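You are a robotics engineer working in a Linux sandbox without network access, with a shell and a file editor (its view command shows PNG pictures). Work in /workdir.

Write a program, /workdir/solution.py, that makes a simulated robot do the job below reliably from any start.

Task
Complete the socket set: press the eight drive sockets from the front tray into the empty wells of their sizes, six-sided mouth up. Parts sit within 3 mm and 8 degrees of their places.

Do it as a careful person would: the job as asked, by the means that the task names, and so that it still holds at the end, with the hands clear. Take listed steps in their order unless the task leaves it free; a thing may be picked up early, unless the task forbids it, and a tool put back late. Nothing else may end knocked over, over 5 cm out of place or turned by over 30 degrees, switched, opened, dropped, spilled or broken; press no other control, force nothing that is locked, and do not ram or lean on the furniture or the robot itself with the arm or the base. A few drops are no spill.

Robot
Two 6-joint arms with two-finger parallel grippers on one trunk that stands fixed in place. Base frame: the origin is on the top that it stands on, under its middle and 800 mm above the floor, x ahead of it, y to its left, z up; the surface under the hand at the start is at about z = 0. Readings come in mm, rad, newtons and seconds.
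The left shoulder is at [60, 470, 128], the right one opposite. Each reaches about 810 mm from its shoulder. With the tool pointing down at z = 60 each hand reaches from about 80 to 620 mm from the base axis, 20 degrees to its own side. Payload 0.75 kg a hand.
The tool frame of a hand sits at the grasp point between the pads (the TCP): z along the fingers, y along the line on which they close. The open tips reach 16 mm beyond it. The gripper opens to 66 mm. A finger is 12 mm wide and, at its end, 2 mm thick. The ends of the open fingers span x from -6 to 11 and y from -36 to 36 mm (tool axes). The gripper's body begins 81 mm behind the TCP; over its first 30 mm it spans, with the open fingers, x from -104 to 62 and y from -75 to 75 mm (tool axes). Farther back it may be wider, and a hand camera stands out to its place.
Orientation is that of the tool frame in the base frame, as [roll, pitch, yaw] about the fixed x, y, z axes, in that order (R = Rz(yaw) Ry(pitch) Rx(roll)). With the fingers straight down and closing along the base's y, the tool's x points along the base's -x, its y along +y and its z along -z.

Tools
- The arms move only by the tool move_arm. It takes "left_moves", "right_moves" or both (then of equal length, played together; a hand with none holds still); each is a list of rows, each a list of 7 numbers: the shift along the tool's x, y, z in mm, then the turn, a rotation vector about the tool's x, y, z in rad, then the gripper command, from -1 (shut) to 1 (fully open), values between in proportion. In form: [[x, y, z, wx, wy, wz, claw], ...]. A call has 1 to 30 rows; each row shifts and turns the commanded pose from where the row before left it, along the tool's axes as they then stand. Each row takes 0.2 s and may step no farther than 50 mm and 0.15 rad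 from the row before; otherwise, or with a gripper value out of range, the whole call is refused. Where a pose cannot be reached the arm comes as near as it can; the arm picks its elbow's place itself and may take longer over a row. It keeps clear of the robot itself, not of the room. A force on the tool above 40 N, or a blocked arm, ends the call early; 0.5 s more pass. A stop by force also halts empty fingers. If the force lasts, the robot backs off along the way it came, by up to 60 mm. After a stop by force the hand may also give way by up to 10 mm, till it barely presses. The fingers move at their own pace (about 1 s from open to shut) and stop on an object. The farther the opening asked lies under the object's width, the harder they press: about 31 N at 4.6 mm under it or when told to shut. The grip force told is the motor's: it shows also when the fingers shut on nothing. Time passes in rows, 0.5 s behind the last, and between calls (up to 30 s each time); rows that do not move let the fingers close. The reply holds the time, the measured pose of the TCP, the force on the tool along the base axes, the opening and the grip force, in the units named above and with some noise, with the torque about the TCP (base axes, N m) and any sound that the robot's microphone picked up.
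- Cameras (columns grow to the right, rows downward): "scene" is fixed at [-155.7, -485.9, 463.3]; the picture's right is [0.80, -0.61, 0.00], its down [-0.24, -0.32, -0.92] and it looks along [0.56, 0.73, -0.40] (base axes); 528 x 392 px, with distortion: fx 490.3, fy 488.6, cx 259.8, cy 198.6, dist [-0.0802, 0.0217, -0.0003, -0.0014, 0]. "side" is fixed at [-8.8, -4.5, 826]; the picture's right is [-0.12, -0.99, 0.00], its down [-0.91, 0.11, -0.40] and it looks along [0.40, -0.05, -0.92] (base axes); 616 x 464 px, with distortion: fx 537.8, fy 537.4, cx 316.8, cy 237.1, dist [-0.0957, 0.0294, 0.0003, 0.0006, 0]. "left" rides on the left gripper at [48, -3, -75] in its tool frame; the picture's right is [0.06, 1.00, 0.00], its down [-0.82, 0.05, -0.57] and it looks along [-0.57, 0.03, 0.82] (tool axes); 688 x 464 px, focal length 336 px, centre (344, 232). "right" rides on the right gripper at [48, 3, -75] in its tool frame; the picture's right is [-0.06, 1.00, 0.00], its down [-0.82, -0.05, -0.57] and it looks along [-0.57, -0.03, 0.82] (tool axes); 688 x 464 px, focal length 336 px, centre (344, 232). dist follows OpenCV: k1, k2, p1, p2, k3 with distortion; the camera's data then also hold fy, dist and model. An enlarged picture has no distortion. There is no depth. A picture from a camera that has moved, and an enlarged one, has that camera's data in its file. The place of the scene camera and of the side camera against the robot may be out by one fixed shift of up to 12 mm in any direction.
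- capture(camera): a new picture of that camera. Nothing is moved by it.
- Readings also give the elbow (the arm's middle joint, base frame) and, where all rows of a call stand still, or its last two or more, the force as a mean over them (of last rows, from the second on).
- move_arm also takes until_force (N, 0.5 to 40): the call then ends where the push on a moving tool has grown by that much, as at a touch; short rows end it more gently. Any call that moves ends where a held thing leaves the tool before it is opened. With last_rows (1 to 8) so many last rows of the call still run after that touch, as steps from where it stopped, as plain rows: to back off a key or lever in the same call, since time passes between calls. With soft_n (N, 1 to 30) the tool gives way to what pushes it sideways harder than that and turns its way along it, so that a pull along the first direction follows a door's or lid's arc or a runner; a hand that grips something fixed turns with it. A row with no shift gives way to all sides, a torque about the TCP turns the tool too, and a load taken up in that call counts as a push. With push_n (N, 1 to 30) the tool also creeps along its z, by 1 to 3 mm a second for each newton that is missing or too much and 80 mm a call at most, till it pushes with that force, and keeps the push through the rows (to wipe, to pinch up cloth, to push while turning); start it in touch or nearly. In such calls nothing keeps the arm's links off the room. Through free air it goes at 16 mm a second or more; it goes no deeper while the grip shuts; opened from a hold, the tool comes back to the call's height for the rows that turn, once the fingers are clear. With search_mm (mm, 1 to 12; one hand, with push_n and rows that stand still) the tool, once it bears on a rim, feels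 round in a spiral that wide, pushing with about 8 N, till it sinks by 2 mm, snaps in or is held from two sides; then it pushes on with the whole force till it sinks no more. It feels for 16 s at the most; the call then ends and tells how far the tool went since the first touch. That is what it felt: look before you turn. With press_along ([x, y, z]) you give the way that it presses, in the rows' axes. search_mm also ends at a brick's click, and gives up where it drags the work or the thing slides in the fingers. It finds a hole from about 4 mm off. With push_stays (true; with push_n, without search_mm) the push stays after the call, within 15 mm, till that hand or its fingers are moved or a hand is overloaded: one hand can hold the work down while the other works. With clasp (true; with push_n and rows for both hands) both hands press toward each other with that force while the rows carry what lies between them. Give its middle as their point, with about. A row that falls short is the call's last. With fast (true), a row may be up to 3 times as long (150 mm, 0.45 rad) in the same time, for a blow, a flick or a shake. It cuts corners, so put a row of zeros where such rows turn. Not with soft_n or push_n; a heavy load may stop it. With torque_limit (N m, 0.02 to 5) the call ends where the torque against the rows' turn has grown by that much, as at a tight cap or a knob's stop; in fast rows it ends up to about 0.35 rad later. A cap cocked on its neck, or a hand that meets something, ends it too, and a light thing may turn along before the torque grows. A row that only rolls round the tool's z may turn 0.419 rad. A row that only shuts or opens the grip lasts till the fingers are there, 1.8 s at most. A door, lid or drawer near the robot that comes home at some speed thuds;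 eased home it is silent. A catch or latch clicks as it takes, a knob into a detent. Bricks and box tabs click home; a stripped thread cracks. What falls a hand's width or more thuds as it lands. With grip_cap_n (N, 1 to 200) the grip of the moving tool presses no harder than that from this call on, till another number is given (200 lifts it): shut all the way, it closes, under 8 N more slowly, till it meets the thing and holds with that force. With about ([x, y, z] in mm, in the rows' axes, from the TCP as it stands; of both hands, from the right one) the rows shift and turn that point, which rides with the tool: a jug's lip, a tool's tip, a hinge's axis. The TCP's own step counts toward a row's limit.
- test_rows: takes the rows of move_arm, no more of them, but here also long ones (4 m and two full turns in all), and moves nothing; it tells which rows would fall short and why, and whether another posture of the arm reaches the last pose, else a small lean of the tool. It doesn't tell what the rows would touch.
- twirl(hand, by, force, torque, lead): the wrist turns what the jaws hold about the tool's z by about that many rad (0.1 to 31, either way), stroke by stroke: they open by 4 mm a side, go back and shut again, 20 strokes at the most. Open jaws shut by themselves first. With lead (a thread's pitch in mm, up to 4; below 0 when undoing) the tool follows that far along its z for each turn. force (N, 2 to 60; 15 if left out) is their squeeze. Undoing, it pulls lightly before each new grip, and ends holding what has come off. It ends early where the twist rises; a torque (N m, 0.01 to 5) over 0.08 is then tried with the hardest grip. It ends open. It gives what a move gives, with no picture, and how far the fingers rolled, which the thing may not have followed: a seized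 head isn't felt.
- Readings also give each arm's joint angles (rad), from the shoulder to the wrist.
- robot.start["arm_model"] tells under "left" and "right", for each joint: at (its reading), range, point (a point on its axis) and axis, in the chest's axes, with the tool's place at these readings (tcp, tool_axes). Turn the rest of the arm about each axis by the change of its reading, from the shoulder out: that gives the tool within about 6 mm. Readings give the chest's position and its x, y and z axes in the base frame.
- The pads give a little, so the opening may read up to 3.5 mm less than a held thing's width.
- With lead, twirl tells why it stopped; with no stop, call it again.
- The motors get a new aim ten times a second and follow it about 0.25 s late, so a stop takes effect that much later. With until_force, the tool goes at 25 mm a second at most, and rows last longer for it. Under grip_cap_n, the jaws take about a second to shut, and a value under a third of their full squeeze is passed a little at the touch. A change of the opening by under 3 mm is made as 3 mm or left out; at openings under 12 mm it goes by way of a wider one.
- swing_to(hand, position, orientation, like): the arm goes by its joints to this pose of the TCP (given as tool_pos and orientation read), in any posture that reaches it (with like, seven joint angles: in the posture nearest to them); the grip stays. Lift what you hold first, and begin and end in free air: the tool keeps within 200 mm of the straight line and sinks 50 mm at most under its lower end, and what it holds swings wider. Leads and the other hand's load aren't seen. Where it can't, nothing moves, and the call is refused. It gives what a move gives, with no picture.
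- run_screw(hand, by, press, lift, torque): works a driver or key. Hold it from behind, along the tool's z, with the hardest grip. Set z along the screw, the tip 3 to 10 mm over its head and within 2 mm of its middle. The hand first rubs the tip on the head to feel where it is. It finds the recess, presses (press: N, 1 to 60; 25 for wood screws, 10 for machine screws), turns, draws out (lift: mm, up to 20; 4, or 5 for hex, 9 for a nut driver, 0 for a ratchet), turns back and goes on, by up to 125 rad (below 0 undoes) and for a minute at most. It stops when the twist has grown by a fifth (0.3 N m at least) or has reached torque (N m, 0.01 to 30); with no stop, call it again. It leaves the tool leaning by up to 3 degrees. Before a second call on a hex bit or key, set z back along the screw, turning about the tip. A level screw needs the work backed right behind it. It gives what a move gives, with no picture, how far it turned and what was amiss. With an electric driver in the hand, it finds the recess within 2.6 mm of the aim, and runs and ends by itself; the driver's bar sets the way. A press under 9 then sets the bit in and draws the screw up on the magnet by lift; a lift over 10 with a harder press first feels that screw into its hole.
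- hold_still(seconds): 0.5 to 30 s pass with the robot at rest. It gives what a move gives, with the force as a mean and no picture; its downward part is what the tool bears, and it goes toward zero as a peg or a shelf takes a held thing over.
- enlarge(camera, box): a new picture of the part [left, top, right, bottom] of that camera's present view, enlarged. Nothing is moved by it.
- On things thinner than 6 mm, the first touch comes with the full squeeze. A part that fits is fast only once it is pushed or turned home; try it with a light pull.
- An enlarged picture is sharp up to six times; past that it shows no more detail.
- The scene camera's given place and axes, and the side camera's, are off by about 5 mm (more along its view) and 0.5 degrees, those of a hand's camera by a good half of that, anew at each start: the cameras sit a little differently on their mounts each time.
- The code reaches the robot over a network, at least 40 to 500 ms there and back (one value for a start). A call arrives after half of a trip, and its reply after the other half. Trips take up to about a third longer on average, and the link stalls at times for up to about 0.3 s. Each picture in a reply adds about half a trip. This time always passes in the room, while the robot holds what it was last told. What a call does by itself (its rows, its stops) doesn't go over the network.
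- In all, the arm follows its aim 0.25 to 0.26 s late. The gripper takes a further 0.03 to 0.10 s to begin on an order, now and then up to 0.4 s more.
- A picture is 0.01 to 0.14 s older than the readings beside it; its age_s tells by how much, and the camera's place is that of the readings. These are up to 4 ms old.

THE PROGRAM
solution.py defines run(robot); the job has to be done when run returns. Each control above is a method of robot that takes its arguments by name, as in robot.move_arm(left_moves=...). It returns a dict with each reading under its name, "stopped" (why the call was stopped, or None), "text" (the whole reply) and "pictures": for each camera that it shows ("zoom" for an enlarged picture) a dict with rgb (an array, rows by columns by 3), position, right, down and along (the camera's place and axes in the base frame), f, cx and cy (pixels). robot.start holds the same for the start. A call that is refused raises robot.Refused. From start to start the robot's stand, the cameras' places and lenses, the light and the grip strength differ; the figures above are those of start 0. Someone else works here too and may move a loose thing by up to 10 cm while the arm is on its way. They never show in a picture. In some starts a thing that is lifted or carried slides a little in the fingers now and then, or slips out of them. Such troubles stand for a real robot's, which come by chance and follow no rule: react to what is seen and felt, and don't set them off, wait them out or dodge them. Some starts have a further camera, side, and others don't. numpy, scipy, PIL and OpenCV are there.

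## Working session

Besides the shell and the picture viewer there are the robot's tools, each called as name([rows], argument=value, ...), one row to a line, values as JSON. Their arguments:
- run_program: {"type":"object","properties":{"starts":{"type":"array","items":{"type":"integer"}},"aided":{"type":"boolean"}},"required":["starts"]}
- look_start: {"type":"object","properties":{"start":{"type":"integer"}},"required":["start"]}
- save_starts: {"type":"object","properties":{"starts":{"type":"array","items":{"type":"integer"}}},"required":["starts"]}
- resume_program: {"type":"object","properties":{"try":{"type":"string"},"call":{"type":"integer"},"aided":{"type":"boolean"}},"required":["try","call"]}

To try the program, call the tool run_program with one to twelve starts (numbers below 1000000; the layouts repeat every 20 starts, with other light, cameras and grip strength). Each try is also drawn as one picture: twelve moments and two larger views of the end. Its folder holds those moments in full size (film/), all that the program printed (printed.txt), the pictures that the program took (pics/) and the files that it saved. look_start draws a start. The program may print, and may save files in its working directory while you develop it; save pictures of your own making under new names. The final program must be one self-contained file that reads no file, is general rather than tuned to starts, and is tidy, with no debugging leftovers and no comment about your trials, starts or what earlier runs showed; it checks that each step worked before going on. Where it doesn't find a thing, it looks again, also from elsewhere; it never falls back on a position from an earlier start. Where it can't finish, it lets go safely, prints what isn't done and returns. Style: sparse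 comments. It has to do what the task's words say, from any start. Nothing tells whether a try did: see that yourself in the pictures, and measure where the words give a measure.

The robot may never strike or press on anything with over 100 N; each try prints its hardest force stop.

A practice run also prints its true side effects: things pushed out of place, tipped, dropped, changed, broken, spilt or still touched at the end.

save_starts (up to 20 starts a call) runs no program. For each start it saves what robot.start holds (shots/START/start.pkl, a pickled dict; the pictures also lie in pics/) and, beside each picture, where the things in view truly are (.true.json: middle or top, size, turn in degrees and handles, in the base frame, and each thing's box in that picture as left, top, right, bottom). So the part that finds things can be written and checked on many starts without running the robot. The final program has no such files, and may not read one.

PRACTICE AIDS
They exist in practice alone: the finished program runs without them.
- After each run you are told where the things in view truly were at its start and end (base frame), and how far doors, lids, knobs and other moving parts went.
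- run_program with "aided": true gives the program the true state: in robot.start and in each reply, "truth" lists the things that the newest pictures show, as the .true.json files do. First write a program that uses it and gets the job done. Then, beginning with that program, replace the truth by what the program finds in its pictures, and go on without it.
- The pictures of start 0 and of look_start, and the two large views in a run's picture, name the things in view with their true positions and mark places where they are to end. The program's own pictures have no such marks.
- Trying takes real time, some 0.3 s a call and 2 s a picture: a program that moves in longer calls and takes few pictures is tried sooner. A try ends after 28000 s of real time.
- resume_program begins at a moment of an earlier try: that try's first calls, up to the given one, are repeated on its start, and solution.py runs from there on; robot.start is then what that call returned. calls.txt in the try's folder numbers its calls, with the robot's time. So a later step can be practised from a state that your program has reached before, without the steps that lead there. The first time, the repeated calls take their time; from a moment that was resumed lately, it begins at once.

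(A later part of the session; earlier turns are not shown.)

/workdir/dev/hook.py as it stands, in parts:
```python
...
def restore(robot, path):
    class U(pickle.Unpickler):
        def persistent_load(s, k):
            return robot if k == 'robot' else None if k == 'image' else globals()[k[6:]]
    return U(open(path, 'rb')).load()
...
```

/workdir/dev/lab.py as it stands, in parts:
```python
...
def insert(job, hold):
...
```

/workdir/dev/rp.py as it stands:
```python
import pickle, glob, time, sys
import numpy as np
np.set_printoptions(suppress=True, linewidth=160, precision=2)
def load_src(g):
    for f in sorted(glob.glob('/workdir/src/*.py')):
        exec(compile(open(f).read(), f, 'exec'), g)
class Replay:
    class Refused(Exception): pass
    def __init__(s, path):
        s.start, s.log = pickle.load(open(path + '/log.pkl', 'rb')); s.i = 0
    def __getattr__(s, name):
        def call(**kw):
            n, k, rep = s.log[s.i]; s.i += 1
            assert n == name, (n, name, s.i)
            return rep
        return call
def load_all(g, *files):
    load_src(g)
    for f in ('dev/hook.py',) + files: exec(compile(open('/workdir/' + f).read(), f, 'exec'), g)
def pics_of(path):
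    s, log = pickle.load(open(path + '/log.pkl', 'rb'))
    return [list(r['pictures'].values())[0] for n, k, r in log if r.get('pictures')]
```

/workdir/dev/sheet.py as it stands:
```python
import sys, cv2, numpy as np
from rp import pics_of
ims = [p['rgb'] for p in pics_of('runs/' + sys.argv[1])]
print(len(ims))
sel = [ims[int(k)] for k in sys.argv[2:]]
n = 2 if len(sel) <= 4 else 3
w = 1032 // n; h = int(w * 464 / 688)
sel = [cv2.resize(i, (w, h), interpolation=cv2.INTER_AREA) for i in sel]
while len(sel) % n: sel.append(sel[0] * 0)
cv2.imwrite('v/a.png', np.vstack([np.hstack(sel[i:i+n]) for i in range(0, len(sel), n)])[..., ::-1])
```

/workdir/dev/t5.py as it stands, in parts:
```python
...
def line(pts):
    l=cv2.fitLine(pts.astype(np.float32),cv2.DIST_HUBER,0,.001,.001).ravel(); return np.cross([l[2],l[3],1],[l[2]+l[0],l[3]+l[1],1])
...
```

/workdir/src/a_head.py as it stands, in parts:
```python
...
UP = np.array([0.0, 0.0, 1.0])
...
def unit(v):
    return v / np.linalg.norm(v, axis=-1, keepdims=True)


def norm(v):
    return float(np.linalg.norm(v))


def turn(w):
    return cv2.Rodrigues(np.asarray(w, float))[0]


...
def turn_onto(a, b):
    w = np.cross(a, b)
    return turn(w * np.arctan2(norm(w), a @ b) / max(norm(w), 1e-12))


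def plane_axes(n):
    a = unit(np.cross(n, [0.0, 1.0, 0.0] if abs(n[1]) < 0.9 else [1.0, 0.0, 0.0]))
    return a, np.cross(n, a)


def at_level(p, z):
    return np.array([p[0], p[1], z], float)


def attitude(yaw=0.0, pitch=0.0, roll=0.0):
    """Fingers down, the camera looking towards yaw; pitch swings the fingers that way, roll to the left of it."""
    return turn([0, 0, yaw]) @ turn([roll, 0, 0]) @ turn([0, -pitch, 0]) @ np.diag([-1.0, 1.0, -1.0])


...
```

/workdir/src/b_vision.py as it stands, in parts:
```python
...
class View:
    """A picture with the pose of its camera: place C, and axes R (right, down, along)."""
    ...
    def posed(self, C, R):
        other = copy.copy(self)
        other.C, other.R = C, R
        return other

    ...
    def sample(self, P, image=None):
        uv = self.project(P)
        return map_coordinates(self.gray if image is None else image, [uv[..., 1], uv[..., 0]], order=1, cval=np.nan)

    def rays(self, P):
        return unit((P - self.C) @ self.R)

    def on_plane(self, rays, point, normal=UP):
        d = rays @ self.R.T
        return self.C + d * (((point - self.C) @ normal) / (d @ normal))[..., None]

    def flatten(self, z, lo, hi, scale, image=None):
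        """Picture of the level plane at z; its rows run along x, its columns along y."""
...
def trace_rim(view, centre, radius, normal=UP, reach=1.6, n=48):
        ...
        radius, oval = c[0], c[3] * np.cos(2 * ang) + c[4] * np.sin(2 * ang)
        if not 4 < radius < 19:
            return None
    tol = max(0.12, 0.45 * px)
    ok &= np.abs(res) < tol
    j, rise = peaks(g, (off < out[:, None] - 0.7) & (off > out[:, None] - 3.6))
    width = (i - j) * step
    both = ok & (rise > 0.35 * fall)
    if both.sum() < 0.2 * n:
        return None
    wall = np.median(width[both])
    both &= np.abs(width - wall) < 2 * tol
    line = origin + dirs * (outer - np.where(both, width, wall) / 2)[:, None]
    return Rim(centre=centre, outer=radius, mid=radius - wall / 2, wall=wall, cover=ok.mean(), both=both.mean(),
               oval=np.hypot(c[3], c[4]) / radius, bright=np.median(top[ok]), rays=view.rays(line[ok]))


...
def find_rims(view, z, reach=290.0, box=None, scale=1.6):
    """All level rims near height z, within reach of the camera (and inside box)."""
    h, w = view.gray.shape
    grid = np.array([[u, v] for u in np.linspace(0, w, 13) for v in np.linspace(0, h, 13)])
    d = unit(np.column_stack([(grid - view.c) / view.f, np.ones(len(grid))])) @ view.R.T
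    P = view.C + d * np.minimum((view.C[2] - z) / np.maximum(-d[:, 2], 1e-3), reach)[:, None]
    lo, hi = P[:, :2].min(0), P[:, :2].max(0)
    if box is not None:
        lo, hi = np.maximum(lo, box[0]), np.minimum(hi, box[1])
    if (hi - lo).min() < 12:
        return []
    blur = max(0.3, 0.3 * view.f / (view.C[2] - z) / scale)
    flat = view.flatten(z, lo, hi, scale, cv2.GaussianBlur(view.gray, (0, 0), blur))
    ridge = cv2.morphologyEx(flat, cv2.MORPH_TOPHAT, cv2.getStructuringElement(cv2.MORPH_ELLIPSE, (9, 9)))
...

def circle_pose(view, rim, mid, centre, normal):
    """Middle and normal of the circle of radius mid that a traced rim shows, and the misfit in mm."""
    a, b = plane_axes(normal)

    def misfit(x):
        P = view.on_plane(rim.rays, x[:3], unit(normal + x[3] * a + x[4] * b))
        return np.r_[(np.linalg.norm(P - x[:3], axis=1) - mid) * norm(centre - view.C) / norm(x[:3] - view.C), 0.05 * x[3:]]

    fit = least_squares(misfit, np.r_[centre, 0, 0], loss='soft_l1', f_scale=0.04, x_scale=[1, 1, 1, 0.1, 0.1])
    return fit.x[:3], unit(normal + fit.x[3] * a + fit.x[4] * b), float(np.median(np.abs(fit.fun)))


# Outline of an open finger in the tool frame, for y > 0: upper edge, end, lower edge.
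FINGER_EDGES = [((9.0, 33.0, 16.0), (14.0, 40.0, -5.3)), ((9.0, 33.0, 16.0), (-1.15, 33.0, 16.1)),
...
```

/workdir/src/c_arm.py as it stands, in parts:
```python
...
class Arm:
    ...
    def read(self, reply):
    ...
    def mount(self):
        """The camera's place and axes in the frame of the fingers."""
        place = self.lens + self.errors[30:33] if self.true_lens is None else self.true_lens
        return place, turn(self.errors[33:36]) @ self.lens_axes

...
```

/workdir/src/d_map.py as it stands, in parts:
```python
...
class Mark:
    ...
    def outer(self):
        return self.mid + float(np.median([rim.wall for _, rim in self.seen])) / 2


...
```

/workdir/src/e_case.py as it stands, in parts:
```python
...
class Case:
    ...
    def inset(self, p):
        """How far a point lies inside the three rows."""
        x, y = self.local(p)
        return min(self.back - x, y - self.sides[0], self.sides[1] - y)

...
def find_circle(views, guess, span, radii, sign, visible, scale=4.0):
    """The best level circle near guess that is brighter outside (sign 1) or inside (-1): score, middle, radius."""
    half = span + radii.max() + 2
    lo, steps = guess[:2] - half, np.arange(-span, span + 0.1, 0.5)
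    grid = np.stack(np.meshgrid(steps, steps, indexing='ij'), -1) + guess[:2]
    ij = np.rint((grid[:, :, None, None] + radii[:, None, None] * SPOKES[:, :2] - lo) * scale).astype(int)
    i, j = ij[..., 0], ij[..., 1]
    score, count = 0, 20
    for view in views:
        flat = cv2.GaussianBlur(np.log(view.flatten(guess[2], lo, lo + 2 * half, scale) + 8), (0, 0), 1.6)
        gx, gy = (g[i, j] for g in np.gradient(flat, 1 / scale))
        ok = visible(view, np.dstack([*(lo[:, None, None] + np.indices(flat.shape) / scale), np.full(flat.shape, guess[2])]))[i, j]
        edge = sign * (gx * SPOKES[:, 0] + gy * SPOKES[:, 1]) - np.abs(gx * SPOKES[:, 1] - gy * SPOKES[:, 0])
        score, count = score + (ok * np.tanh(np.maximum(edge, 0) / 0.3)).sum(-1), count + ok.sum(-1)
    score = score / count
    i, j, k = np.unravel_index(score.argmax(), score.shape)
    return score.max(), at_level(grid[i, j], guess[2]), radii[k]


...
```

View /workdir/runs/019_start0/film.png

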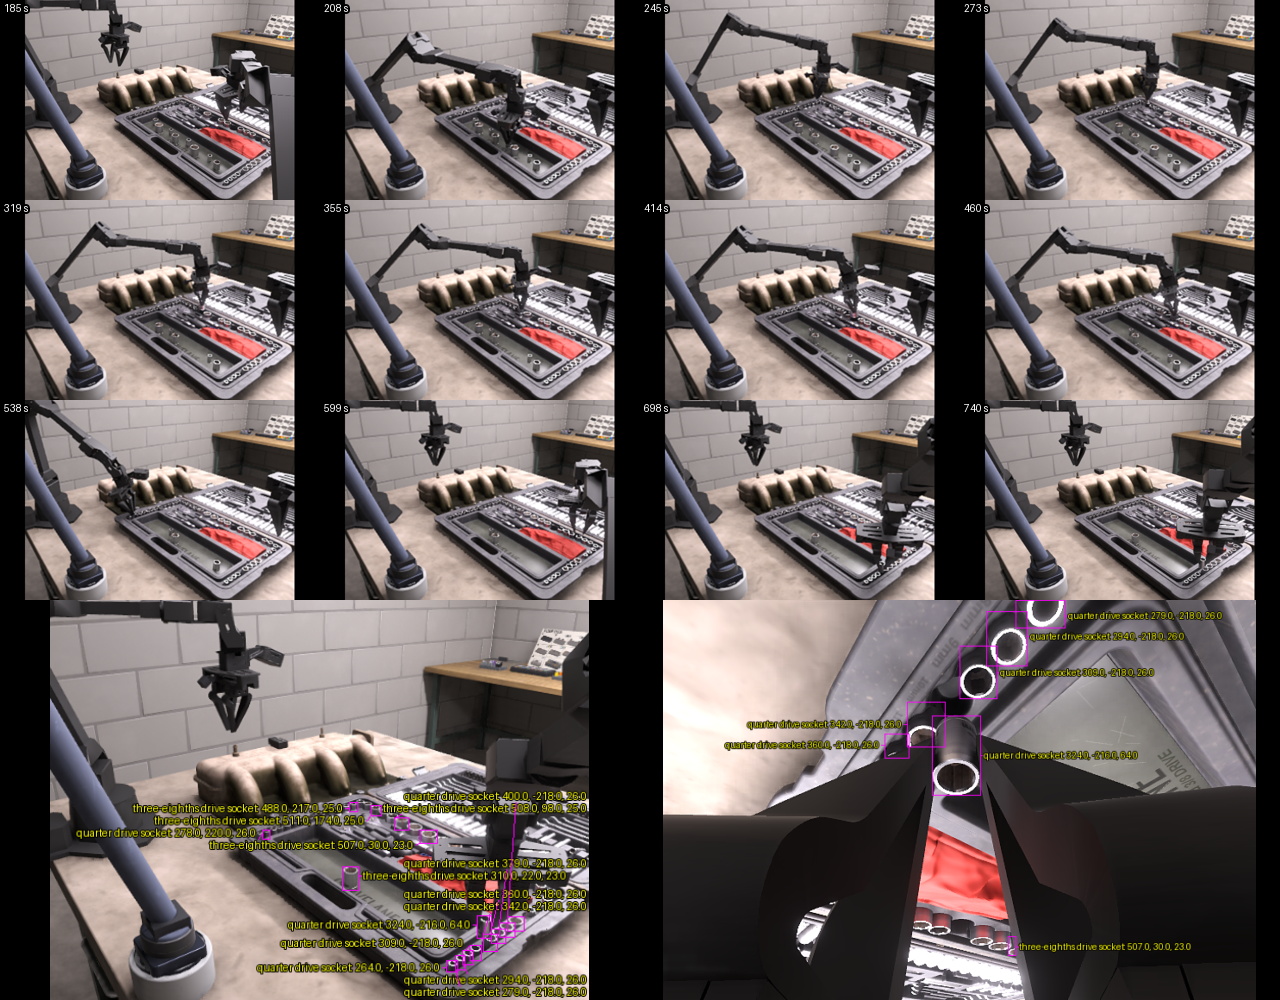

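```bash
cd /workdir && awk '/shown/{p=1} p{print} /TRY/{p=0}' runs/019_start0/printed.txt | grep -v held | cut -c1-150 | sed -n 1,135p
```

```text
   shown 3 fix [-0.03  0.09  0.1 ] ([488.0, 216.0, 58.0], 3, 17.0) [490.73 214.69  57.91]
      z 38.7 off [-0.6  1.5] lead 6.1 drag 9.6 load -2.8 [-3.9  2.4  0.9] [ 0.  6. -7. -6.  0.  6.]
      z 35.4 off [0.4 0.4] lead 7.6 drag 9.6 load -1.6 [-3.9  2.1  0.5] [-0.  8. -7. -4.  2.  3.]
      z 32.9 off [0.2 0.5] lead 7.0 drag 9.6 load -2.1 [-4.1  2.   0.4] [ 0.  7. -7. -3.  1.  3.]
      z 30.0 off [-0.   0.6] lead 4.3 drag 9.6 load -4.2 [-5.   2.5 -0.1] [-0.  4. -6. -1. -1.  3.]
      z 30.0 off [-0.6 -1.7] lead 6.4 drag 9.6 load -2.6 [-4.8  1.1  0.2] [ -0.   6.  -5. -10.   0.   5.]
      z 28.6 off [-0.2 -0.6] lead 5.3 drag 9.6 load -3.5 [-1.8  1.5  0.2] [  0.   5.  -5. -10.  -0.   5.]
   nudged [-0.25 -2.06 28.57] [ 0.1   0.51 27.85] out [0.02 1.  ] [  0.   0.   0. -32.   9.   0.] [ -5.   3.  -4. -21.   4.   5.]
      z 27.2 off [0.3 0.9] lead 6.9 drag 9.6 load -2.2 [-3.2  0.3  2.1] [ -5.   7.  -3. -20.   2.   5.]
      z 26.6 off [1.2 0.8] lead 10.2 drag 9.6 load 0.5 [-1.6 -0.4  1.4] [ -5.  10.  -4. -17.   6.   5.]
      z 25.7 off [1.4 0.6] lead 12.5 drag 9.6 load 2.4 [-0.4 -0.9  2. ] [ -5.  12.  -4. -17.   6.   5.]
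      z 22.8 off [1.2 0.7] lead 10.8 drag 9.6 load 1.0 [-3.5 -0.1  1.1] [ -5.  11.  -4. -17.   6.   5.]
  TRY 0 True before [-0.3 -2.1 28.6] foot [ 1.1 -0.3 21.3] tilt 3.2 tip z 35.8 ([489.0, 216.0, 35.0], 4, 17.0) call 33
   shown 2 fix [ 0.05  0.1  -0.05] ([509.0, 175.0, 58.0], 1, 21.0) [511.45 174.15  57.61]
      z 41.2 off [0.2 0.6] lead 8.9 drag 8.5 load 0.3 [-3.   2.1  0.3] [  0.   9. -10.  -4.   2.   4.]
      z 37.7 off [ 1.4 -0.1] lead 9.7 drag 8.5 load 0.9 [-2.5  1.4  0.8] [  0.  10. -10.  -2.   7.   2.]
      z 31.3 off [-1.7 -0.4] lead 4.2 drag 8.5 load -3.2 [-4.8  2.6 -0.9] [-0.  4. -8. -8.  1.  2.]
      z 30.2 off [-0.2  0.4] lead 5.8 drag 8.5 load -2.0 [-4.2  2.3  0.7] [ 0.  6. -8. -6.  1.  2.]
      z 29.1 off [0.5 0. ] lead 4.6 drag 8.5 load -2.9 [-4.8  2.7 -0.2] [ 0.  5. -6. -5.  1.  2.]
   nudged [-1.    0.04 29.11] [ 2.17  0.65 27.72] out [ 1.   -0.02] [  0.   0.   0. -17. -14.   0.] [  0.   2.  -7. -11.  -2.   3.]
      z 27.4 off [2.2 0.5] lead 6.2 drag 8.5 load -1.7 [-6.4  4.   0.9] [-1.  6. -6. -9. -3.  3.]
      z 25.9 off [ 2.2 -0.4] lead 8.3 drag 8.5 load -0.2 [-0.3 -0.1  3.4] [-3.  8. -8. -9.  0.  2.]
      z 25.3 off [ 2.  -0.4] lead 11.8 drag 8.5 load 2.5 [-1.7 -0.1  3.9] [ -3.  12. -10.  -9.   0.   2.]
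      z 24.1 off [ 2.1 -0.4] lead 15.4 drag 8.5 load 5.2 [-1.7  1.2  4.2] [ -3.  15. -14.  -9.   4.   3.]
  TRY 0 False before [-1.   0.  29.1] foot [ 0.7 -0.4 20.6] tilt 0.5 tip z 37.3 ([511.0, 174.0, 35.0], 0, 21.0) call 72
   shown 1 fix [ 0.04 -0.08  0.03] ([505.0, 98.0, 58.0], 1, 27.0) [507.54  96.68  57.5 ]
      z 39.7 off [0.1 0.7] lead 12.4 drag 11.7 load 0.4 [-3.4  2.4  0.3] [ -2.  12. -20.  -6.   6.   3.]
      z 36.6 off [ 1.3 -0.1] lead 14.2 drag 11.7 load 1.7 [-1.9  1.7  0.2] [ -2.  14. -21.  -4.  12.   1.]
      z 33.5 off [ 1.7 -0.3] lead 14.7 drag 11.7 load 2.1 [0.2 0.4 0.8] [ -2.  15. -20.  -1.  16.   1.]
      z 28.1 off [-0.3  2.3] lead 9.6 drag 11.7 load -1.5 [-1.2  2.3 -0.2] [  0.  10. -21.  -1.  10.   1.]
   nudged [-1.81  2.36 28.14] [ 1.77  1.61 27.59] out [ 1.   -0.02] [  0.   0.   0. -14. -22.   0.] [ -0.   6. -17.  -6.  -1.   2.]
      z 27.7 off [ 1.8 -0.2] lead 10.0 drag 11.7 load -1.2 [-4.6  2.7  1.2] [ -3.  10. -17.  -5.   2.   1.]
      z 26.5 off [ 1.6 -0.7] lead 11.6 drag 11.7 load -0.1 [-1.   1.4  4.3] [ -3.  12. -18.  -6.   3.   1.]
      z 26.4 off [ 2. -1.] lead 15.2 drag 11.7 load 2.4 [-0.5  0.4  6.5] [ -3.  15. -18.  -6.   3.   1.]
      z 26.5 off [ 2.3 -1.3] lead 15.4 drag 11.7 load 2.5 [-9.9  7.   4.7] [ -3.  15. -11.  -6.  -2.   1.]
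      z 26.3 off [ 2.5 -1.1] lead 17.1 drag 11.7 load 3.7 [-11.    8.5   5.5] [-3. 17. -9. -6. -6.  1.]
  TRY 0 False before [-1.8  2.4 28.1] foot [ 1.8 -0.9 26.5] tilt 0.3 tip z 44.9 ([509.0, 96.0, 42.0], 1, 27.0) call 110
   shown 1 fix [-0.08 -0.   -0.09] ([506.0, 99.0, 58.0], 1, 27.0) [508.    97.18  57.86]
      z 38.3 off [-1.1  2.4] lead 7.4 drag 12.3 load -3.4 [-6.5  5.6 -0.5] [  1.   7. -14.   2.  -1.   1.]
      z 35.1 off [ 0.3 -0.4] lead 7.4 drag 12.3 load -3.4 [-3.6  4.3 -1.3] [  0.   7. -12.   0.   3.   1.]
      z 35.0 off [ 1.5 -1.7] lead 10.9 drag 12.3 load -1.0 [ 1.7 -0.1  0.9] [  0.  11. -13.  -0.  11.   1.]
      z 31.6 off [-0.3 -0.2] lead 9.3 drag 12.3 load -2.1 [ 0.8 -0.4  1.4] [  0.   9. -14.  -1.   9.   1.]
      z 29.1 off [-0.5 -0. ] lead 7.9 drag 12.3 load -3.0 [-2.7  2.2  0.5] [  0.   8. -13.  -2.   8.   1.]
   nudged [-2.04 -0.03 29.06] [ 1.61  1.66 26.73] out [ 1.   -0.02] [  0.   0.   0. -23. -16.   0.] [  0.   2. -10.  -9.  -2.   1.]
      z 24.5 off [1.4 0.5] lead 7.5 drag 12.3 load -3.3 [-5.6  3.2  0.2] [ -3.   7. -12.  -5.   2.   1.]
      z 22.6 off [1.3 0.7] lead 6.7 drag 12.3 load -3.9 [-5.5  3.7 -0.6] [ -4.   7. -12.  -4.   1.   1.]
  TRY 1 True before [-2.  -0.  29.1] foot [ 0.5  0.4 21.4] tilt 0.8 tip z 40.0 ([508.0, 97.0, 37.0], 1, 27.0) call 129
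   shown 1 fix [ 0.15  0.05 -0.17] ([504.0, 30.0, 57.0], 1, 30.0) [507.4   28.08  56.12]
      z 39.3 off [ 0.7 -0.7] lead 5.3 drag 7.0 load -1.1 [-2.3  1.8  0.1] [ -3.   5. -10.  -5.   5.   2.]
      z 34.8 off [ 0.1 -0.3] lead 4.5 drag 7.0 load -1.6 [-3.8  2.9 -0.1] [-3.  4. -9. -6.  4.  2.]
      z 34.7 off [ 0.4 -0.3] lead 7.7 drag 7.0 load 0.5 [-1.4  1.1  0.2] [ -3.   8. -10.  -6.   6.   2.]
      z 30.7 off [-0.2  0.4] lead 6.0 drag 7.0 load -0.6 [-2.9  3.7 -0.9] [ -2.   6. -13.  -6.   7.   2.]
      z 30.6 off [-0.1  0.6] lead 7.8 drag 7.0 load 0.5 [-3.   3.3 -0.4] [ -2.   8. -14.  -5.   5.   2.]
      z 27.2 off [-0.5  0.9] lead 4.4 drag 7.0 load -1.6 [-5.8  6.1 -1.2] [ -2.   4. -14.  -4.   3.   2.]
   nudged [-2.02  0.97 27.25] [ 2.68  1.38 27.09] out [ 1.   -0.02] [  0.   0.   0. -22. -18.   0.] [ -3.   1. -10.  -7.  -4.   2.]
      z 27.1 off [ 2.9 -0.1] lead 4.5 drag 7.0 load -1.6 [-2.6  2.3  0.4] [ -5.   5. -10.  -6.  -0.   2.]
      z 26.1 off [ 3.  -1.7] lead 5.6 drag 7.0 load -0.9 [-6.5  4.9  1.2] [ -6.   6. -10.  -6.   5.   1.]
      z 26.1 off [ 3.  -1.7] lead 8.9 drag 7.0 load 1.2 [-6.5  4.8  1.9] [ -6.   9. -10.  -6.   3.   1.]
      z 26.1 off [ 2.9 -1.9] lead 12.2 drag 7.0 load 3.3 [-3.7  2.3  5.2] [ -7.  12. -10.  -6.   2.   1.]
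  TRY 0 False before [-2.   1.  27.2] foot [ 2.6 -2.1 26.1] tilt 1.3 tip z 45.6 ([508.0, 28.0, 42.0], 1, 30.0) call 167
   shown 1 fix [ 0.19 -0.03 -0.19] ([504.0, 31.0, 60.0], 1, 30.0) [506.63  28.77  58.98]
      z 42.1 off [ 0.8 -1.1] lead 4.7 drag 5.0 load -0.1 [-0.9  0.9  0.8] [-2.  5. -5. -1.  6. -3.]
      z 36.0 off [-0.1 -0.2] lead 2.3 drag 5.0 load -1.7 [-3.   2.9 -0.6] [-2.  2. -5. -2.  6. -3.]
      z 32.0 off [-0.8  0.3] lead 2.3 drag 5.0 load -1.7 [-2.3  1.6  0. ] [-2.  2. -8. -3.  5. -2.]
      z 31.3 off [-0.7  0.6] lead 4.2 drag 5.0 load -0.5 [-2.3  2.   0. ] [-2.  4. -8. -3.  1. -3.]
      z 27.9 off [ 0.9 -0.4] lead 1.7 drag 5.0 load -2.1 [ 2.4 -2.4  1.6] [ -2.   2. -10.  -2.  10.  -3.]
   nudged [-0.62 -0.4  27.94] [ 2.52  2.05 27.33] out [ 1.   -0.02] [  0.   0.   0. -21. -10.   0.] [ -1.   0. -10.  -6.   3.  -3.]
      z 27.4 off [3.  1.9] lead 3.6 drag 5.0 load -0.9 [-2.6  2.9  0.9] [ -2.   4. -10.  -4.   4.  -3.]
      z 26.8 off [3.1 1.6] lead 5.6 drag 5.0 load 0.4 [-1.   1.3  0.2] [ -2.   6. -10.  -5.   4.  -2.]
      z 26.5 off [3.  1.3] lead 8.5 drag 5.0 load 2.3 [-1.7 -0.5  1.4] [ -2.   9. -10.  -5.   3.  -2.]
      z 25.1 off [3.1 0.7] lead 9.6 drag 5.0 load 3.0 [-5.5  4.3  3.6] [ -3.  10. -11.  -5.   6.  -2.]
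      z 25.1 off [3.1 0.5] lead 12.6 drag 5.0 load 4.9 [-6.1  4.5  4.5] [ -3.  13. -10.  -5.   5.  -2.]
  TRY 1 False before [-0.6 -0.4 27.9] foot [ 2.9  0.4 25. ] tilt 0.9 tip z 44.5 ([508.0, 31.0, 42.0], 2, 30.0) call 189
   shown 1 fix [-0.03 -0.03 -0.06] ([502.0, 32.0, 55.0], 1, 30.0) [504.9   30.24  53.64]
      z 38.8 off [ 0.5 -1.7] lead 5.1 drag 5.5 load -0.3 [-2.1  2.8  0.9] [  1.   5. -12.  -1.   6.   0.]
      z 32.8 off [-0.5 -0.6] lead 2.3 drag 5.5 load -2.1 [-4.6  4.4 -1.5] [  1.   2. -11.  -3.   5.  -0.]
      z 32.1 off [ 0.  -0.8] lead 3.4 drag 5.5 load -1.4 [-3.1  2.2 -0.2] [  2.   3. -10.  -5.   6.  -0.]
      z 30.6 off [ 0.4 -0.5] lead 4.0 drag 5.5 load -1.0 [-3.9  2.3 -0.1] [  2.   4. -10.  -5.   8.   1.]
      z 29.0 off [ 0.3 -0.5] lead 6.5 drag 5.5 load 0.6 [ 3.6 -3.1  0.6] [  2.   6. -17.  -5.  17.   1.]
   nudged [-1.21 -0.48 28.99] [ 2.08  2.54 28.73] out [ 1.   -0.02] [  0.   0.   0. -24. -11.   0.] [  1.   6. -17.  -7.   7.   0.]
      z 26.0 off [2.1 2.5] lead 4.4 drag 5.5 load -0.7 [-6.6  5.5  0.2] [  1.   4. -17.  -7.   7.   1.]
      z 26.0 off [2.3 2.2] lead 7.0 drag 5.5 load 1.0 [-5.7  4.   2.4] [  1.   7. -16.  -7.   6.   1.]
      z 25.9 off [2.2 0.4] lead 10.8 drag 5.5 load 3.4 [ 0.3 -2.   4.4] [ -1.  11. -18.  -7.  12.   1.]
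  TRY 2 False before [-1.2 -0.5 29. ] foot [ 2.2  0.4 25.8] tilt 0.6 tip z 44.7 ([508.0, 30.0, 42.0], 2, 30.0) call 210
   shown 1 fix [ 0.17 -0.03 -0.09] ([504.0, 31.0, 59.0], 1, 30.0) [506.91  29.09  58.7 ]
      z 43.0 off [ 1.1 -0.5] lead 9.9 drag 6.2 load 2.4 [-2.   1.8  0.7] [  1.  10. -18.  -3.  12.   1.]
      z 36.3 off [0.2 0.2] lead 6.2 drag 6.2 load 0.0 [ 0.2 -0.1  1. ] [  1.   6. -19.  -2.  13.   1.]
      z 32.5 off [0.4 0.6] lead 5.7 drag 6.2 load -0.3 [-4.5  3.9 -1.3] [  1.   6. -19.   1.  12.   0.]
      z 32.4 off [-0.2  0.1] lead 8.5 drag 6.2 load 1.5 [-3.1  2.6 -0.7] [  1.   8. -19.  -0.  10.   0.]
      z 29.3 off [-0.4 -0.1] lead 6.2 drag 6.2 load 0.0 [-3.3  3.2 -0.4] [  1.   6. -19.  -0.  10.   0.]
   nudged [-1.88 -0.08 29.31] [ 2.51  1.21 26.88] out [ 1.   -0.02] [  0.   0.   0. -24. -15.   0.] [  0.   0. -17.  -5.   6.   0.]
      z 27.0 off [ 2.8 -0.6] lead 4.3 drag 6.2 load -1.2 [ 0.3 -1.1  1.1] [ -1.   4. -17.  -5.  12.   1.]
      z 26.0 off [ 2.7 -1.4] lead 7.1 drag 6.2 load 0.6 [ 0.5 -1.7  0.6] [ -2.   7. -21.  -5.  17.   1.]
      z 24.5 off [ 2.9 -1.5] lead 8.0 drag 6.2 load 1.2 [-3.2  2.   1. ] [ -3.   8. -21.  -3.  17.   0.]
      z 24.2 off [ 2.7 -1.3] lead 10.7 drag 6.2 load 2.9 [-2.1  1.7  2.5] [ -3.  11. -22.  -3.  16.   0.]
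      z 17.9 off [ 1.7 -0.2] lead -0.5 drag 6.2 load -4.3 [-7.5  7.2 -1.9] [ -2.  -0. -15.  -5.   7.   3.]
  TRY 3 True before [-1.9 -0.1 29.3] foot [ 1.3 -0.6 17.8] tilt 0.3 tip z 36.7 ([507.0, 30.0, 34.0], 2, 30.0) call 230
   shown 4 fix [ 0.12  0.11 -0.01] ([277.0, 219.0, 55.0], 3, 12.0) [279.36 219.52  55.55]
      z 38.2 off [-1.4  0.3] lead 4.4 drag 7.9 load -4.3 [-2.3 -0.3  0.9] [ -1.   4. -17.  -3.  23.   2.]
      z 35.3 off [ 0.7 -1.3] lead 4.9 drag 7.9 load -3.6 [-0.1 -0.8  1.9] [  1.   5. -17. -11.  31.   8.]
      z 31.9 off [-0.2  1.9] lead 5.1 drag 7.9 load -3.4 [-2.8  1.7 -0.1] [  0.   5. -17.   2.  22.  -1.]
      z 31.3 off [-0.1  0.3] lead 7.3 drag 7.9 load -0.8 [-2.1 -0.1  1.6] [  0.   7. -17.   1.  21.   0.]
      z 28.8 off [ 0.4 -0.2] lead 4.1 drag 7.9 load -4.6 [-0.9  0.8  1.4] [  1.   4. -17.   0.  25.   2.]
   nudged [ 0.39 -1.67 28.84] [ 0.42  1.09 28.15] out [0.02 1.  ] [  0.   0.   0. -21.  16.   0.] [ -3.   4. -17.   7.  30.  -8.]
      z 26.6 off [0.5 1. ] lead 5.5 drag 7.9 load -2.9 [-0.2  0.2  0.7] [ -4.   6. -17.   9.  30.  -8.]
      z 24.7 off [0.8 1.1] lead 5.6 drag 7.9 load -2.8 [-0.2  0.3  1.5] [ -5.   6. -17.  15.  31. -19.]
      z 23.1 off [0.8 0.7] lead 5.8 drag 7.9 load -2.6 [-0.6  0.3  2.2] [ -6.   6. -17.  16.  32. -19.]
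  TRY 0 True before [ 0.4 -1.7 28.8] foot [ 1.4 -0.4 22.6] tilt 2.8 tip z 36.6 ([278.0, 219.0, 35.0], 1, 12.0) call 268
   shown 3 fix [-0.03 -0.01  0.28] ([510.0, -153.0, 55.0], 3, 19.0) [ 510.93 -155.34   56.11]
      z 38.4 off [-0.1 -0.2] lead -1.6 drag 4.1 load -4.1 [-4.3 -2.7  0.1] [-3. -2. 11. -5. -9.  0.]
      z 36.7 off [1.3 0.7] lead 3.3 drag 4.1 load -0.6 [-0.2  0.4  1.5] [-3.  3. 12. -5. -5.  0.]
      z 32.2 off [0.1 0.2] lead 3.9 drag 4.1 load -0.2 [1.2 0.8 1.5] [-3.  4.  8. -6. -2.  0.]
      z 27.0 off [-1.7 -1.2] lead -5.0 drag 4.1 load -6.6 [-8.  -6.2 -2. ] [ -3.  -5.  13.  -6. -13.   0.]
   nudged [-3.22 -1.22 27.03] [ 1.36 -0.14 25.99] out [ 1.   -0.02] [  0.   0.   0. -20. -24.   0.] [ -5.  -6.  12. -12. -17.  -0.]
      z 24.4 off [1.5 0.3] lead 1.8 drag 4.1 load -1.7 [-0.6  1.4  4.8] [ -6.   2.   9. -10. -13.   0.]
      z 23.5 off [1.4 0.2] lead 4.5 drag 4.1 load 0.3 [-0.8 -0.2  3.6] [ -6.   5.   5. -10. -11.   0.]
  TRY 0 True before [-3.2 -1.2 27. ] foot [ 0.9  0.4 19.3] tilt 1.6 tip z 34.9 ([513.0, -150.0, 33.0], 4, 19.0) call 304
   shown 3 fix [-0.14 -0.01 -0.  ] ([323.0, -218.0, 56.0], 1, 14.0) [ 323.68 -219.85   55.97]
      z 39.9 off [-0.1 -0.1] lead 9.9 drag 11.5 load -1.8 [-1.1 -0.8  0.9] [-3. 10. -1. -1.  2. -2.]
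      z 35.9 off [-0.1 -0. ] lead 9.7 drag 11.5 load -2.0 [-1.4  0.5  1.1] [-3. 10. -1. -1.  1. -2.]
      z 33.3 off [-0.2 -0.1] lead 10.5 drag 11.5 load -1.1 [-1.1 -0.9  0.5] [-2. 10. -1. -2. -0. -2.]
      z 31.4 off [0.2 0.2] lead 10.5 drag 11.5 load -1.1 [-1.2 -0.7  1. ] [-2. 10. -2. -2.  2. -2.]
      z 29.1 off [-0.1  0.1] lead 9.1 drag 11.5 load -2.6 [-1.  -0.4  1.1] [-3.  9. -1. -2.  2. -2.]
   nudged [-0.05  1.62 29.15] [ 0.22 -0.75 28.38] out [-0.02 -1.  ] [  0.   0.   0. -24.  13.   0.] [ -2.   7.  -1. -16.   9.   3.]
      z 28.2 off [ 0.1 -0.8] lead 12.2 drag 11.5 load 0.8 [-1.8  1.4  0.8] [ -2.  12.  -1. -16.   6.   3.]
      z 26.2 off [-0.4 -0.9] lead 12.5 drag 11.5 load 1.1 [-3.3 -1.6  4. ] [ -4.  12.  -1. -14.   3.   3.]
      z 26.2 off [-0.2 -0.9] lead 18.0 drag 11.5 load 7.2 [-3.2 -2.1  8.3] [ -4.  18.  -1. -14.   1.   3.]
  TRY 0 False before [-0.   1.6 29.1] foot [ 0.5 -0.7 25.8] tilt 0.9 tip z 39.3 ([324.0, -218.0, 39.0], 2, 14.0) call 342
   shown 3 fix [-0.05  0.11 -0.06] ([324.0, -217.0, 57.0], 1, 14.0) [ 325.15 -218.73   56.75]
      z 40.5 off [ 0.3 -0.1] lead 9.4 drag 10.2 load -0.8 [-0.7 -2.   1.2] [-3.  9. -2.  1.  5. -1.]
      z 36.7 off [-0.1 -0.2] lead 10.7 drag 10.2 load 0.6 [-0.5 -0.2  1. ] [-3. 11. -3.  2.  4. -1.]
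      z 33.4 off [-0.2 -0.2] lead 11.9 drag 10.2 load 1.9 [-0.7 -1.1  1.2] [-3. 12. -2.  1.  3. -1.]
      z 31.4 off [-0.2 -0. ] lead 11.6 drag 10.2 load 1.5 [-1.  -1.7  1.3] [-3. 12. -3.  1.  3. -1.]
      z 29.5 off [ 0.  -0.1] lead 10.8 drag 10.2 load 0.7 [-1.3 -0.8  0.3] [-3. 11. -2.  0.  2. -1.]
   nudged [ 0.02  1.36 29.53] [-0.58 -0.47 28.7 ] out [-0.02 -1.  ] [  0.   0.   0. -23.  12.   0.] [ -5.   8.  -1. -12.   5.  -3.]
```

```bash
cd /workdir && python - <<'EOF'
import sys; sys.path.insert(0,'dev')
import pickle
s, log = pickle.load(open('runs/019_start0/log.pkl','rb'))
k=0
for i,(n,kw,r) in enumerate(log):
    if r.get('pictures'): print(k,i,n, end=' | '); k+=1
EOF
python dev/sheet.py 019_start0 13 22 23 24 41 42 46 47 48
```

```text
0 1 capture | 1 10 enlarge | 2 14 enlarge | 3 19 capture | 4 32 enlarge | 5 39 capture | 6 41 capture | 7 49 enlarge | 8 53 enlarge | 9 59 capture | 10 71 enlarge | 11 76 capture | 12 78 capture | 13 87 enlarge | 14 91 enlarge | 15 97 capture | 16 109 enlarge | 17 115 enlarge | 18 118 capture | 19 128 enlarge | 20 134 capture | 21 136 capture | 22 144 enlarge | 23 148 enlarge | 24 153 capture | 25 166 enlarge | 26 172 enlarge | 27 175 capture | 28 188 enlarge | 29 195 enlarge | 30 198 capture | 31 209 enlarge | 32 213 enlarge | 33 216 capture | 34 229 enlarge | 35 235 capture | 36 237 capture | 37 246 enlarge | 38 251 enlarge | 39 256 capture | 40 267 enlarge | 41 272 capture | 42 275 capture | 43 286 enlarge | 44 290 enlarge | 45 294 capture | 46 303 enlarge | 47 311 capture | 48 313 capture | 49 321 enlarge | 50 325 enlarge | 51 330 capture | 52 341 enlarge | 53 344 enlarge | 54 347 capture | 55 358 enlarge | 56 362 enlarge | 57 365 capture | 58 378 enlarge | 59 384 enlarge | 60 387 capture | 61 398 enlarge | 62 403 enlarge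 | 63 406 capture | 64 418 enlarge | 65
```

View /workdir/v/a.png

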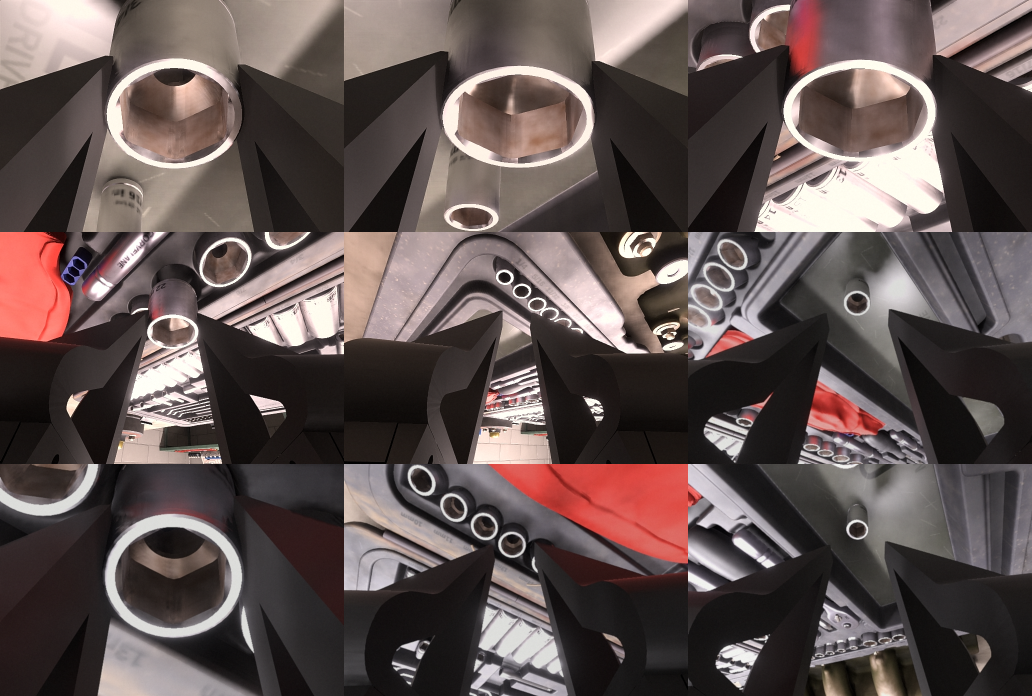

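```bash
cd /workdir && cat > dev/u15.py <<'EOF'
from rp import *
load_all(globals(), 'dev/lab.py')
job = restore(None, 'runs/010_start0/wells.job')
pics = pics_of('runs/019_start0')
arm = job.arms[0]
place, axes = arm.mount()
for idx, mid_near, top, ax in ((13, 25.2, [2.18,0,5.06], 8.6), (14, 25.2, [2.18,0,5.06], 8.6), (22, 28.7, [1.2,0,5.3], 19), (23, 28.7, [-0.36,0.57,5.91], 18.5), (25, 28.7, [-0.36,0.57,5.91], 18.5)):
    m = min((m for m in job.map.marks if job.case.inset(m.p) > 25), key=lambda m: abs(2 * m.outer - mid_near))
    view = View(pics[idx]); top = np.array(top); axis = np.array([np.sin(np.radians(ax)), 0, np.cos(np.radians(ax))])
    B = turn_onto(attitude() @ axis, -UP) @ attitude()
    local = view.posed(B @ (place - top), B @ axes)
    rims = find_rims(local, 0.0, box=([-35, -25], [35, 25]))
    print(idx, 'mid', m.mid, 'outer', m.outer, [(r.centre.round(1), round(r.mid, 2), round(r.cover, 2), round(r.both, 2)) for r in rims])
    r = trace_rim(local, np.zeros(3), m.outer)
    print('   direct', r and (r.centre, r.mid, r.outer, r.wall, r.cover, r.both, r.oval, r.bright))
    flat = local.flatten(0.0, np.array([-22, -22.]), np.array([22, 22.]), 8)
    cv2.imwrite('v/f%d.png' % idx, flat)
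ims = [cv2.imread('v/f%d.png' % i) for i in (13, 22, 23)]
cv2.imwrite('v/a.png', np.hstack(ims))
EOF
python dev/u15.py
```

```text
13 mid 11.584791094946903 outer 12.61122290133242 []
   direct (array([0.42, 0.59, 0.  ]), np.float64(11.754914253020187), np.float64(12.477310083174606), np.float64(1.444791660308838), np.float64(0.6041666666666666), np.float64(0.4583333333333333), np.float64(0.005058231969461287), np.float32(246.59653))
14 mid 11.584791094946903 outer 12.61122290133242 [(array([0.6, 0.5, 0. ]), np.float64(11.69), np.float64(0.9), np.float64(0.77))]
   direct (array([0.59, 0.52, 0.  ]), np.float64(11.691565438531015), np.float64(12.40946281137285), np.float64(1.4357947456836702), np.float64(0.8958333333333334), np.float64(0.7708333333333334), np.float64(0.004143985879958609), np.float32(252.0446))
22 mid 13.26750092144459 outer 14.334632622258361 [(array([1.6, 0.5, 0. ]), np.float64(13.31), np.float64(0.77), np.float64(0.38)), (array([37.5, -8.8,  0. ]), np.float64(5.81), np.float64(0.92), np.float64(0.52))]
   direct (array([1.55, 0.55, 0.  ]), np.float64(13.310897257785538), np.float64(14.182025343637207), np.float64(1.7422561717033387), np.float64(0.7708333333333334), np.float64(0.375), np.float64(0.007638805140018305), np.float32(243.30177))
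23 mid 13.26750092144459 outer 14.334632622258361 []
   direct (array([-0.08, -0.03,  0.  ]), np.float64(13.284954541536196), np.float64(14.073487572284563), np.float64(1.5770660614967347), np.float64(0.5625), np.float64(0.2916666666666667), np.float64(0.013046523936098503), np.float32(249.03421))
25 mid 13.26750092144459 outer 14.334632622258361 []
   direct (array([0.03, 0.04, 0.  ]), np.float64(12.999933303992647), np.float64(14.003835777740377), np.float64(2.0078049474954605), np.float64(0.6458333333333334), np.float64(0.22916666666666666), np.float64(0.0125078977135512), np.float32(248.65607))[ WARN:0@1.430] global loadsave.cpp:1063 imwrite_ Unsupported depth image for selected encoder is fallbacked to CV_8U.
```

View /workdir/v/a.png

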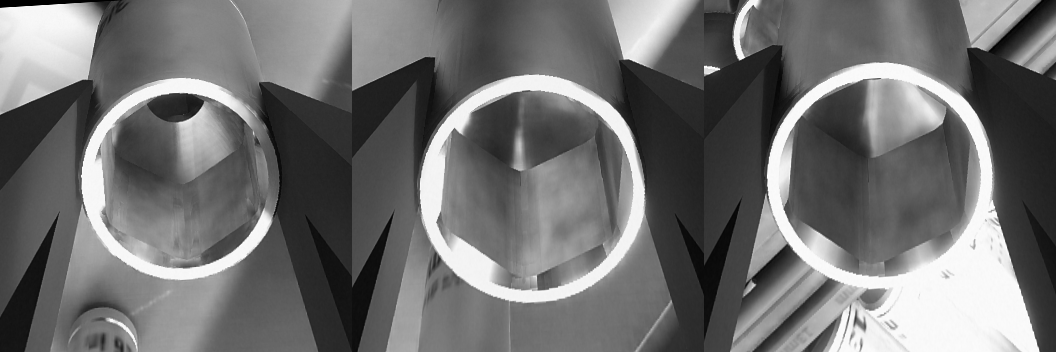

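```bash
cd /workdir && python - <<'EOF'
s = open('src/b_vision.py').read()
s = s.replace("""    if both.sum() < 0.2 * n:
        return None
    wall = np.median(width[both])
""", """    wall = np.median(width[both]) if both.any() else 1.5
""")
s = s.replace("""oval=np.hypot(c[3], c[4]) / radius, bright=np.median(top[ok]), rays=view.rays(line[ok]))""",
"""oval=np.hypot(c[3], c[4]) / radius, bright=np.median(top[ok]), rays=view.rays(line[ok]),
               edge=view.rays((origin + dirs * outer[:, None])[ok]))""")
a = s.index('def circle_pose'); b = s.index('# Outline of an open finger')
s = s[:a] + '''def circle_pose(view, rays, radius, centre, normal):
    """Middle and normal of the circle of that radius on which the rays lie, and the misfit in mm."""
    a, b = plane_axes(normal)

    def misfit(x):
        P = view.on_plane(rays, x[:3], unit(normal + x[3] * a + x[4] * b))
        return np.r_[(np.linalg.norm(P - x[:3], axis=1) - radius) * norm(centre - view.C) / norm(x[:3] - view.C), 0.05 * x[3:]]

    fit = least_squares(misfit, np.r_[centre, 0, 0], loss='soft_l1', f_scale=0.04, x_scale=[1, 1, 1, 0.1, 0.1])
    return fit.x[:3], unit(normal + fit.x[3] * a + fit.x[4] * b), float(np.median(np.abs(fit.fun)))


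def grid(*steps):
    return np.stack(np.meshgrid(*steps, indexing='ij'), -1).reshape(-1, len(steps))


def locate_rim(view, radius, centres, normals):
    """Middle and normal of the bright rim of that outer radius which fits best among the candidates, or None."""
    ang = np.arange(28) * np.pi / 14
    image = cv2.GaussianBlur(view.gray, (0, 0), 0.25 * view.f / norm(centres.mean(0) - view.C))
    found = []
    for normal in normals:
        a, b = plane_axes(normal)
        dirs = np.cos(ang)[:, None] * a + np.sin(ang)[:, None] * b
        on, off = (np.nan_to_num(view.sample(centres[:, None] + r * dirs, image)) for r in (radius - 0.6, radius + 0.7))
        score = np.clip(on - off, -40, 80).mean(1) + 0.1 * on.mean(1)
        found.append((score.max(), centres[score.argmax()], normal))
    for _, centre, normal in sorted(found, key=lambda f: -f[0])[:3]:
        for reach in (1.2, 0.7, 0.5):
            rim = trace_rim(view, centre, radius, normal, reach, n=96)
            if not rim:
                break
            centre, normal, misfit = circle_pose(view, rim.edge, radius, centre, normal)
        if rim and rim.cover > 0.45 and rim.bright > 90 and misfit < 0.05 and np.linalg.norm(centres - centre, axis=1).min() < 3:
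            return centre, normal
    return None


''' + s[b:]
s = s.replace("""    grid = np.array([[u, v] for u in np.linspace(0, w, 13) for v in np.linspace(0, h, 13)])
    d = unit(np.column_stack([(grid - view.c) / view.f, np.ones(len(grid))])) @ view.R.T
""", """    pixels = grid(np.linspace(0, w, 13), np.linspace(0, h, 13))
    d = unit(np.column_stack([(pixels - view.c) / view.f, np.ones(len(pixels))])) @ view.R.T
""")
g = s[s.index('def grid('):s.index('def locate_rim')]
s = s.replace(g, '')
open('src/b_vision.py', 'w').write(s)
h = open('src/a_head.py').read()
h = h.replace('def attitude(', g + 'def attitude(')
open('src/a_head.py', 'w').write(h)
e = open('src/e_case.py').read()
e = e.replace("    grid = np.stack(np.meshgrid(steps, steps, indexing='ij'), -1) + guess[:2]\n    ij = np.rint((grid[:, :, None, None]", "    middles = grid(steps, steps) + guess[:2]\n    ij = np.rint((middles[:, None, None]")
e = e.replace("""    i, j, k = np.unravel_index(score.argmax(), score.shape)
    return score.max(), at_level(grid[i, j], guess[2]), radii[k]""", """    i, k = np.unravel_index(score.argmax(), score.shape)
    return score.max(), at_level(middles[i], guess[2]), radii[k]""")
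open('src/e_case.py', 'w').write(e)
EOF
cat > dev/u15.py <<'EOF'
from rp import *
load_all(globals(), 'dev/lab.py')
job = restore(None, 'runs/010_start0/wells.job')
pics = pics_of('runs/019_start0')
for a, rad, idxs in ((0, 6.9, (1,2,4)), (0, 9.7, (7,8,10)), (0, 12.4, (13,14,16,17,19)), (0, 14.05, (22,23,25,26,28,29,31,32,34)), (0, 5.75, (37,38,40)), (1, 8.9, (43,44,46)), (1, 7.0, (49,50,52,53,55,56,58))):
    arm = job.arms[a]
    place, axes = arm.mount()
    for idx in idxs:
        view = View(pics[idx]).posed(place, axes)
        t = time.time()
        centres = grid(np.arange(-10, 14, 0.7), np.arange(-1.4, 1.5, 0.7), np.arange(-2, 18, 1.5))
        r = locate_rim(view, rad, centres, [turn([0, p, 0]) @ -UP for p in np.arange(-0.6, 0.81, 0.12)])
        print(idx, r and (r[0], np.degrees(-r[1][:2])), '%.1f' % (time.time() - t))
EOF
python dev/u15.py
```

```text
1 (array([1.45, 0.57, 5.38]), array([-4.97,  0.73])) 0.4
2 (array([1.33, 0.54, 5.15]), array([-2.01, -0.31])) 0.4
4 (array([1.33, 0.55, 5.17]), array([-2.3 , -0.34])) 0.4
7 (array([0.73, 0.52, 5.76]), array([-1.11,  0.6 ])) 0.4
8 (array([0.69, 0.53, 7.  ]), array([-0.99,  0.75])) 0.4
10 (array([0.72, 0.52, 6.92]), array([-0.99,  0.58])) 0.4
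13 (array([2.42, 0.68, 4.  ]), array([ 8.84, -0.87])) 0.4
14 (array([1.54, 0.51, 5.28]), array([8.18, 0.43])) 0.4
16 (array([1.53, 0.51, 5.05]), array([9.3 , 0.22])) 0.3
17 (array([1.5 , 0.52, 5.2 ]), array([9.51, 0.17])) 0.3
19 (array([1.56, 0.5 , 5.07]), array([ 9.6 , -0.06])) 0.4
22 (array([0.14, 0.57, 5.12]), array([18.39, -0.7 ])) 0.4
23 (array([-0.01,  0.6 ,  5.43]), array([18.3 , -1.25])) 0.3
25 (array([0.03, 0.6 , 5.12]), array([19.32, -0.55])) 0.3
26 (array([-0.09,  0.6 ,  5.44]), array([19.11, -1.05])) 0.4
28 (array([0.06, 0.62, 4.81]), array([19.21,  0.44])) 0.5
29 (array([0.01, 0.59, 5.11]), array([19.38, -0.42])) 0.4
31 (array([-0.01,  0.59,  4.89]), array([19.62,  0.39])) 0.4
32 (array([-0.05,  0.59,  5.09]), array([20.35, -0.38])) 0.4
34 (array([-0.  ,  0.58,  5.04]), array([20.37, -0.25])) 0.4
37 (array([0.19, 0.58, 7.96]), array([20.62,  0.29])) 0.5
38 (array([1.3 , 0.63, 6.16]), array([20.25, -1.22])) 0.5
40 (array([1.16, 0.57, 6.57]), array([19.06, -0.17])) 0.5
43 (array([ 2.51, -0.5 ,  5.81]), array([-2.5 ,  0.66])) 0.5
44 (array([ 2.04, -0.49,  6.18]), array([-1.67, -0.82])) 0.5
46 (array([ 2.32, -0.51,  5.88]), array([-3.04,  1.09])) 0.4
49 (array([-0.29, -0.47,  6.  ]), array([ 6.44, -0.35])) 0.4
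50 (array([-0.3 , -0.45,  5.66]), array([8.81, 0.33])) 0.4
52 (array([-0.6 , -0.54,  6.07]), array([ 8.59, -0.41])) 0.4
53 (array([-0.52, -0.5 ,  5.88]), array([8.87, 0.35])) 0.3
55 (array([-0.65, -0.53,  6.16]), array([ 8.57, -0.62])) 0.4
56 (array([-0.5 , -0.49,  5.83]), array([9.03, 0.2 ])) 0.5
58 (array([-0.58, -0.52,  6.02]), array([ 8.87, -0.72])) 0.3
```

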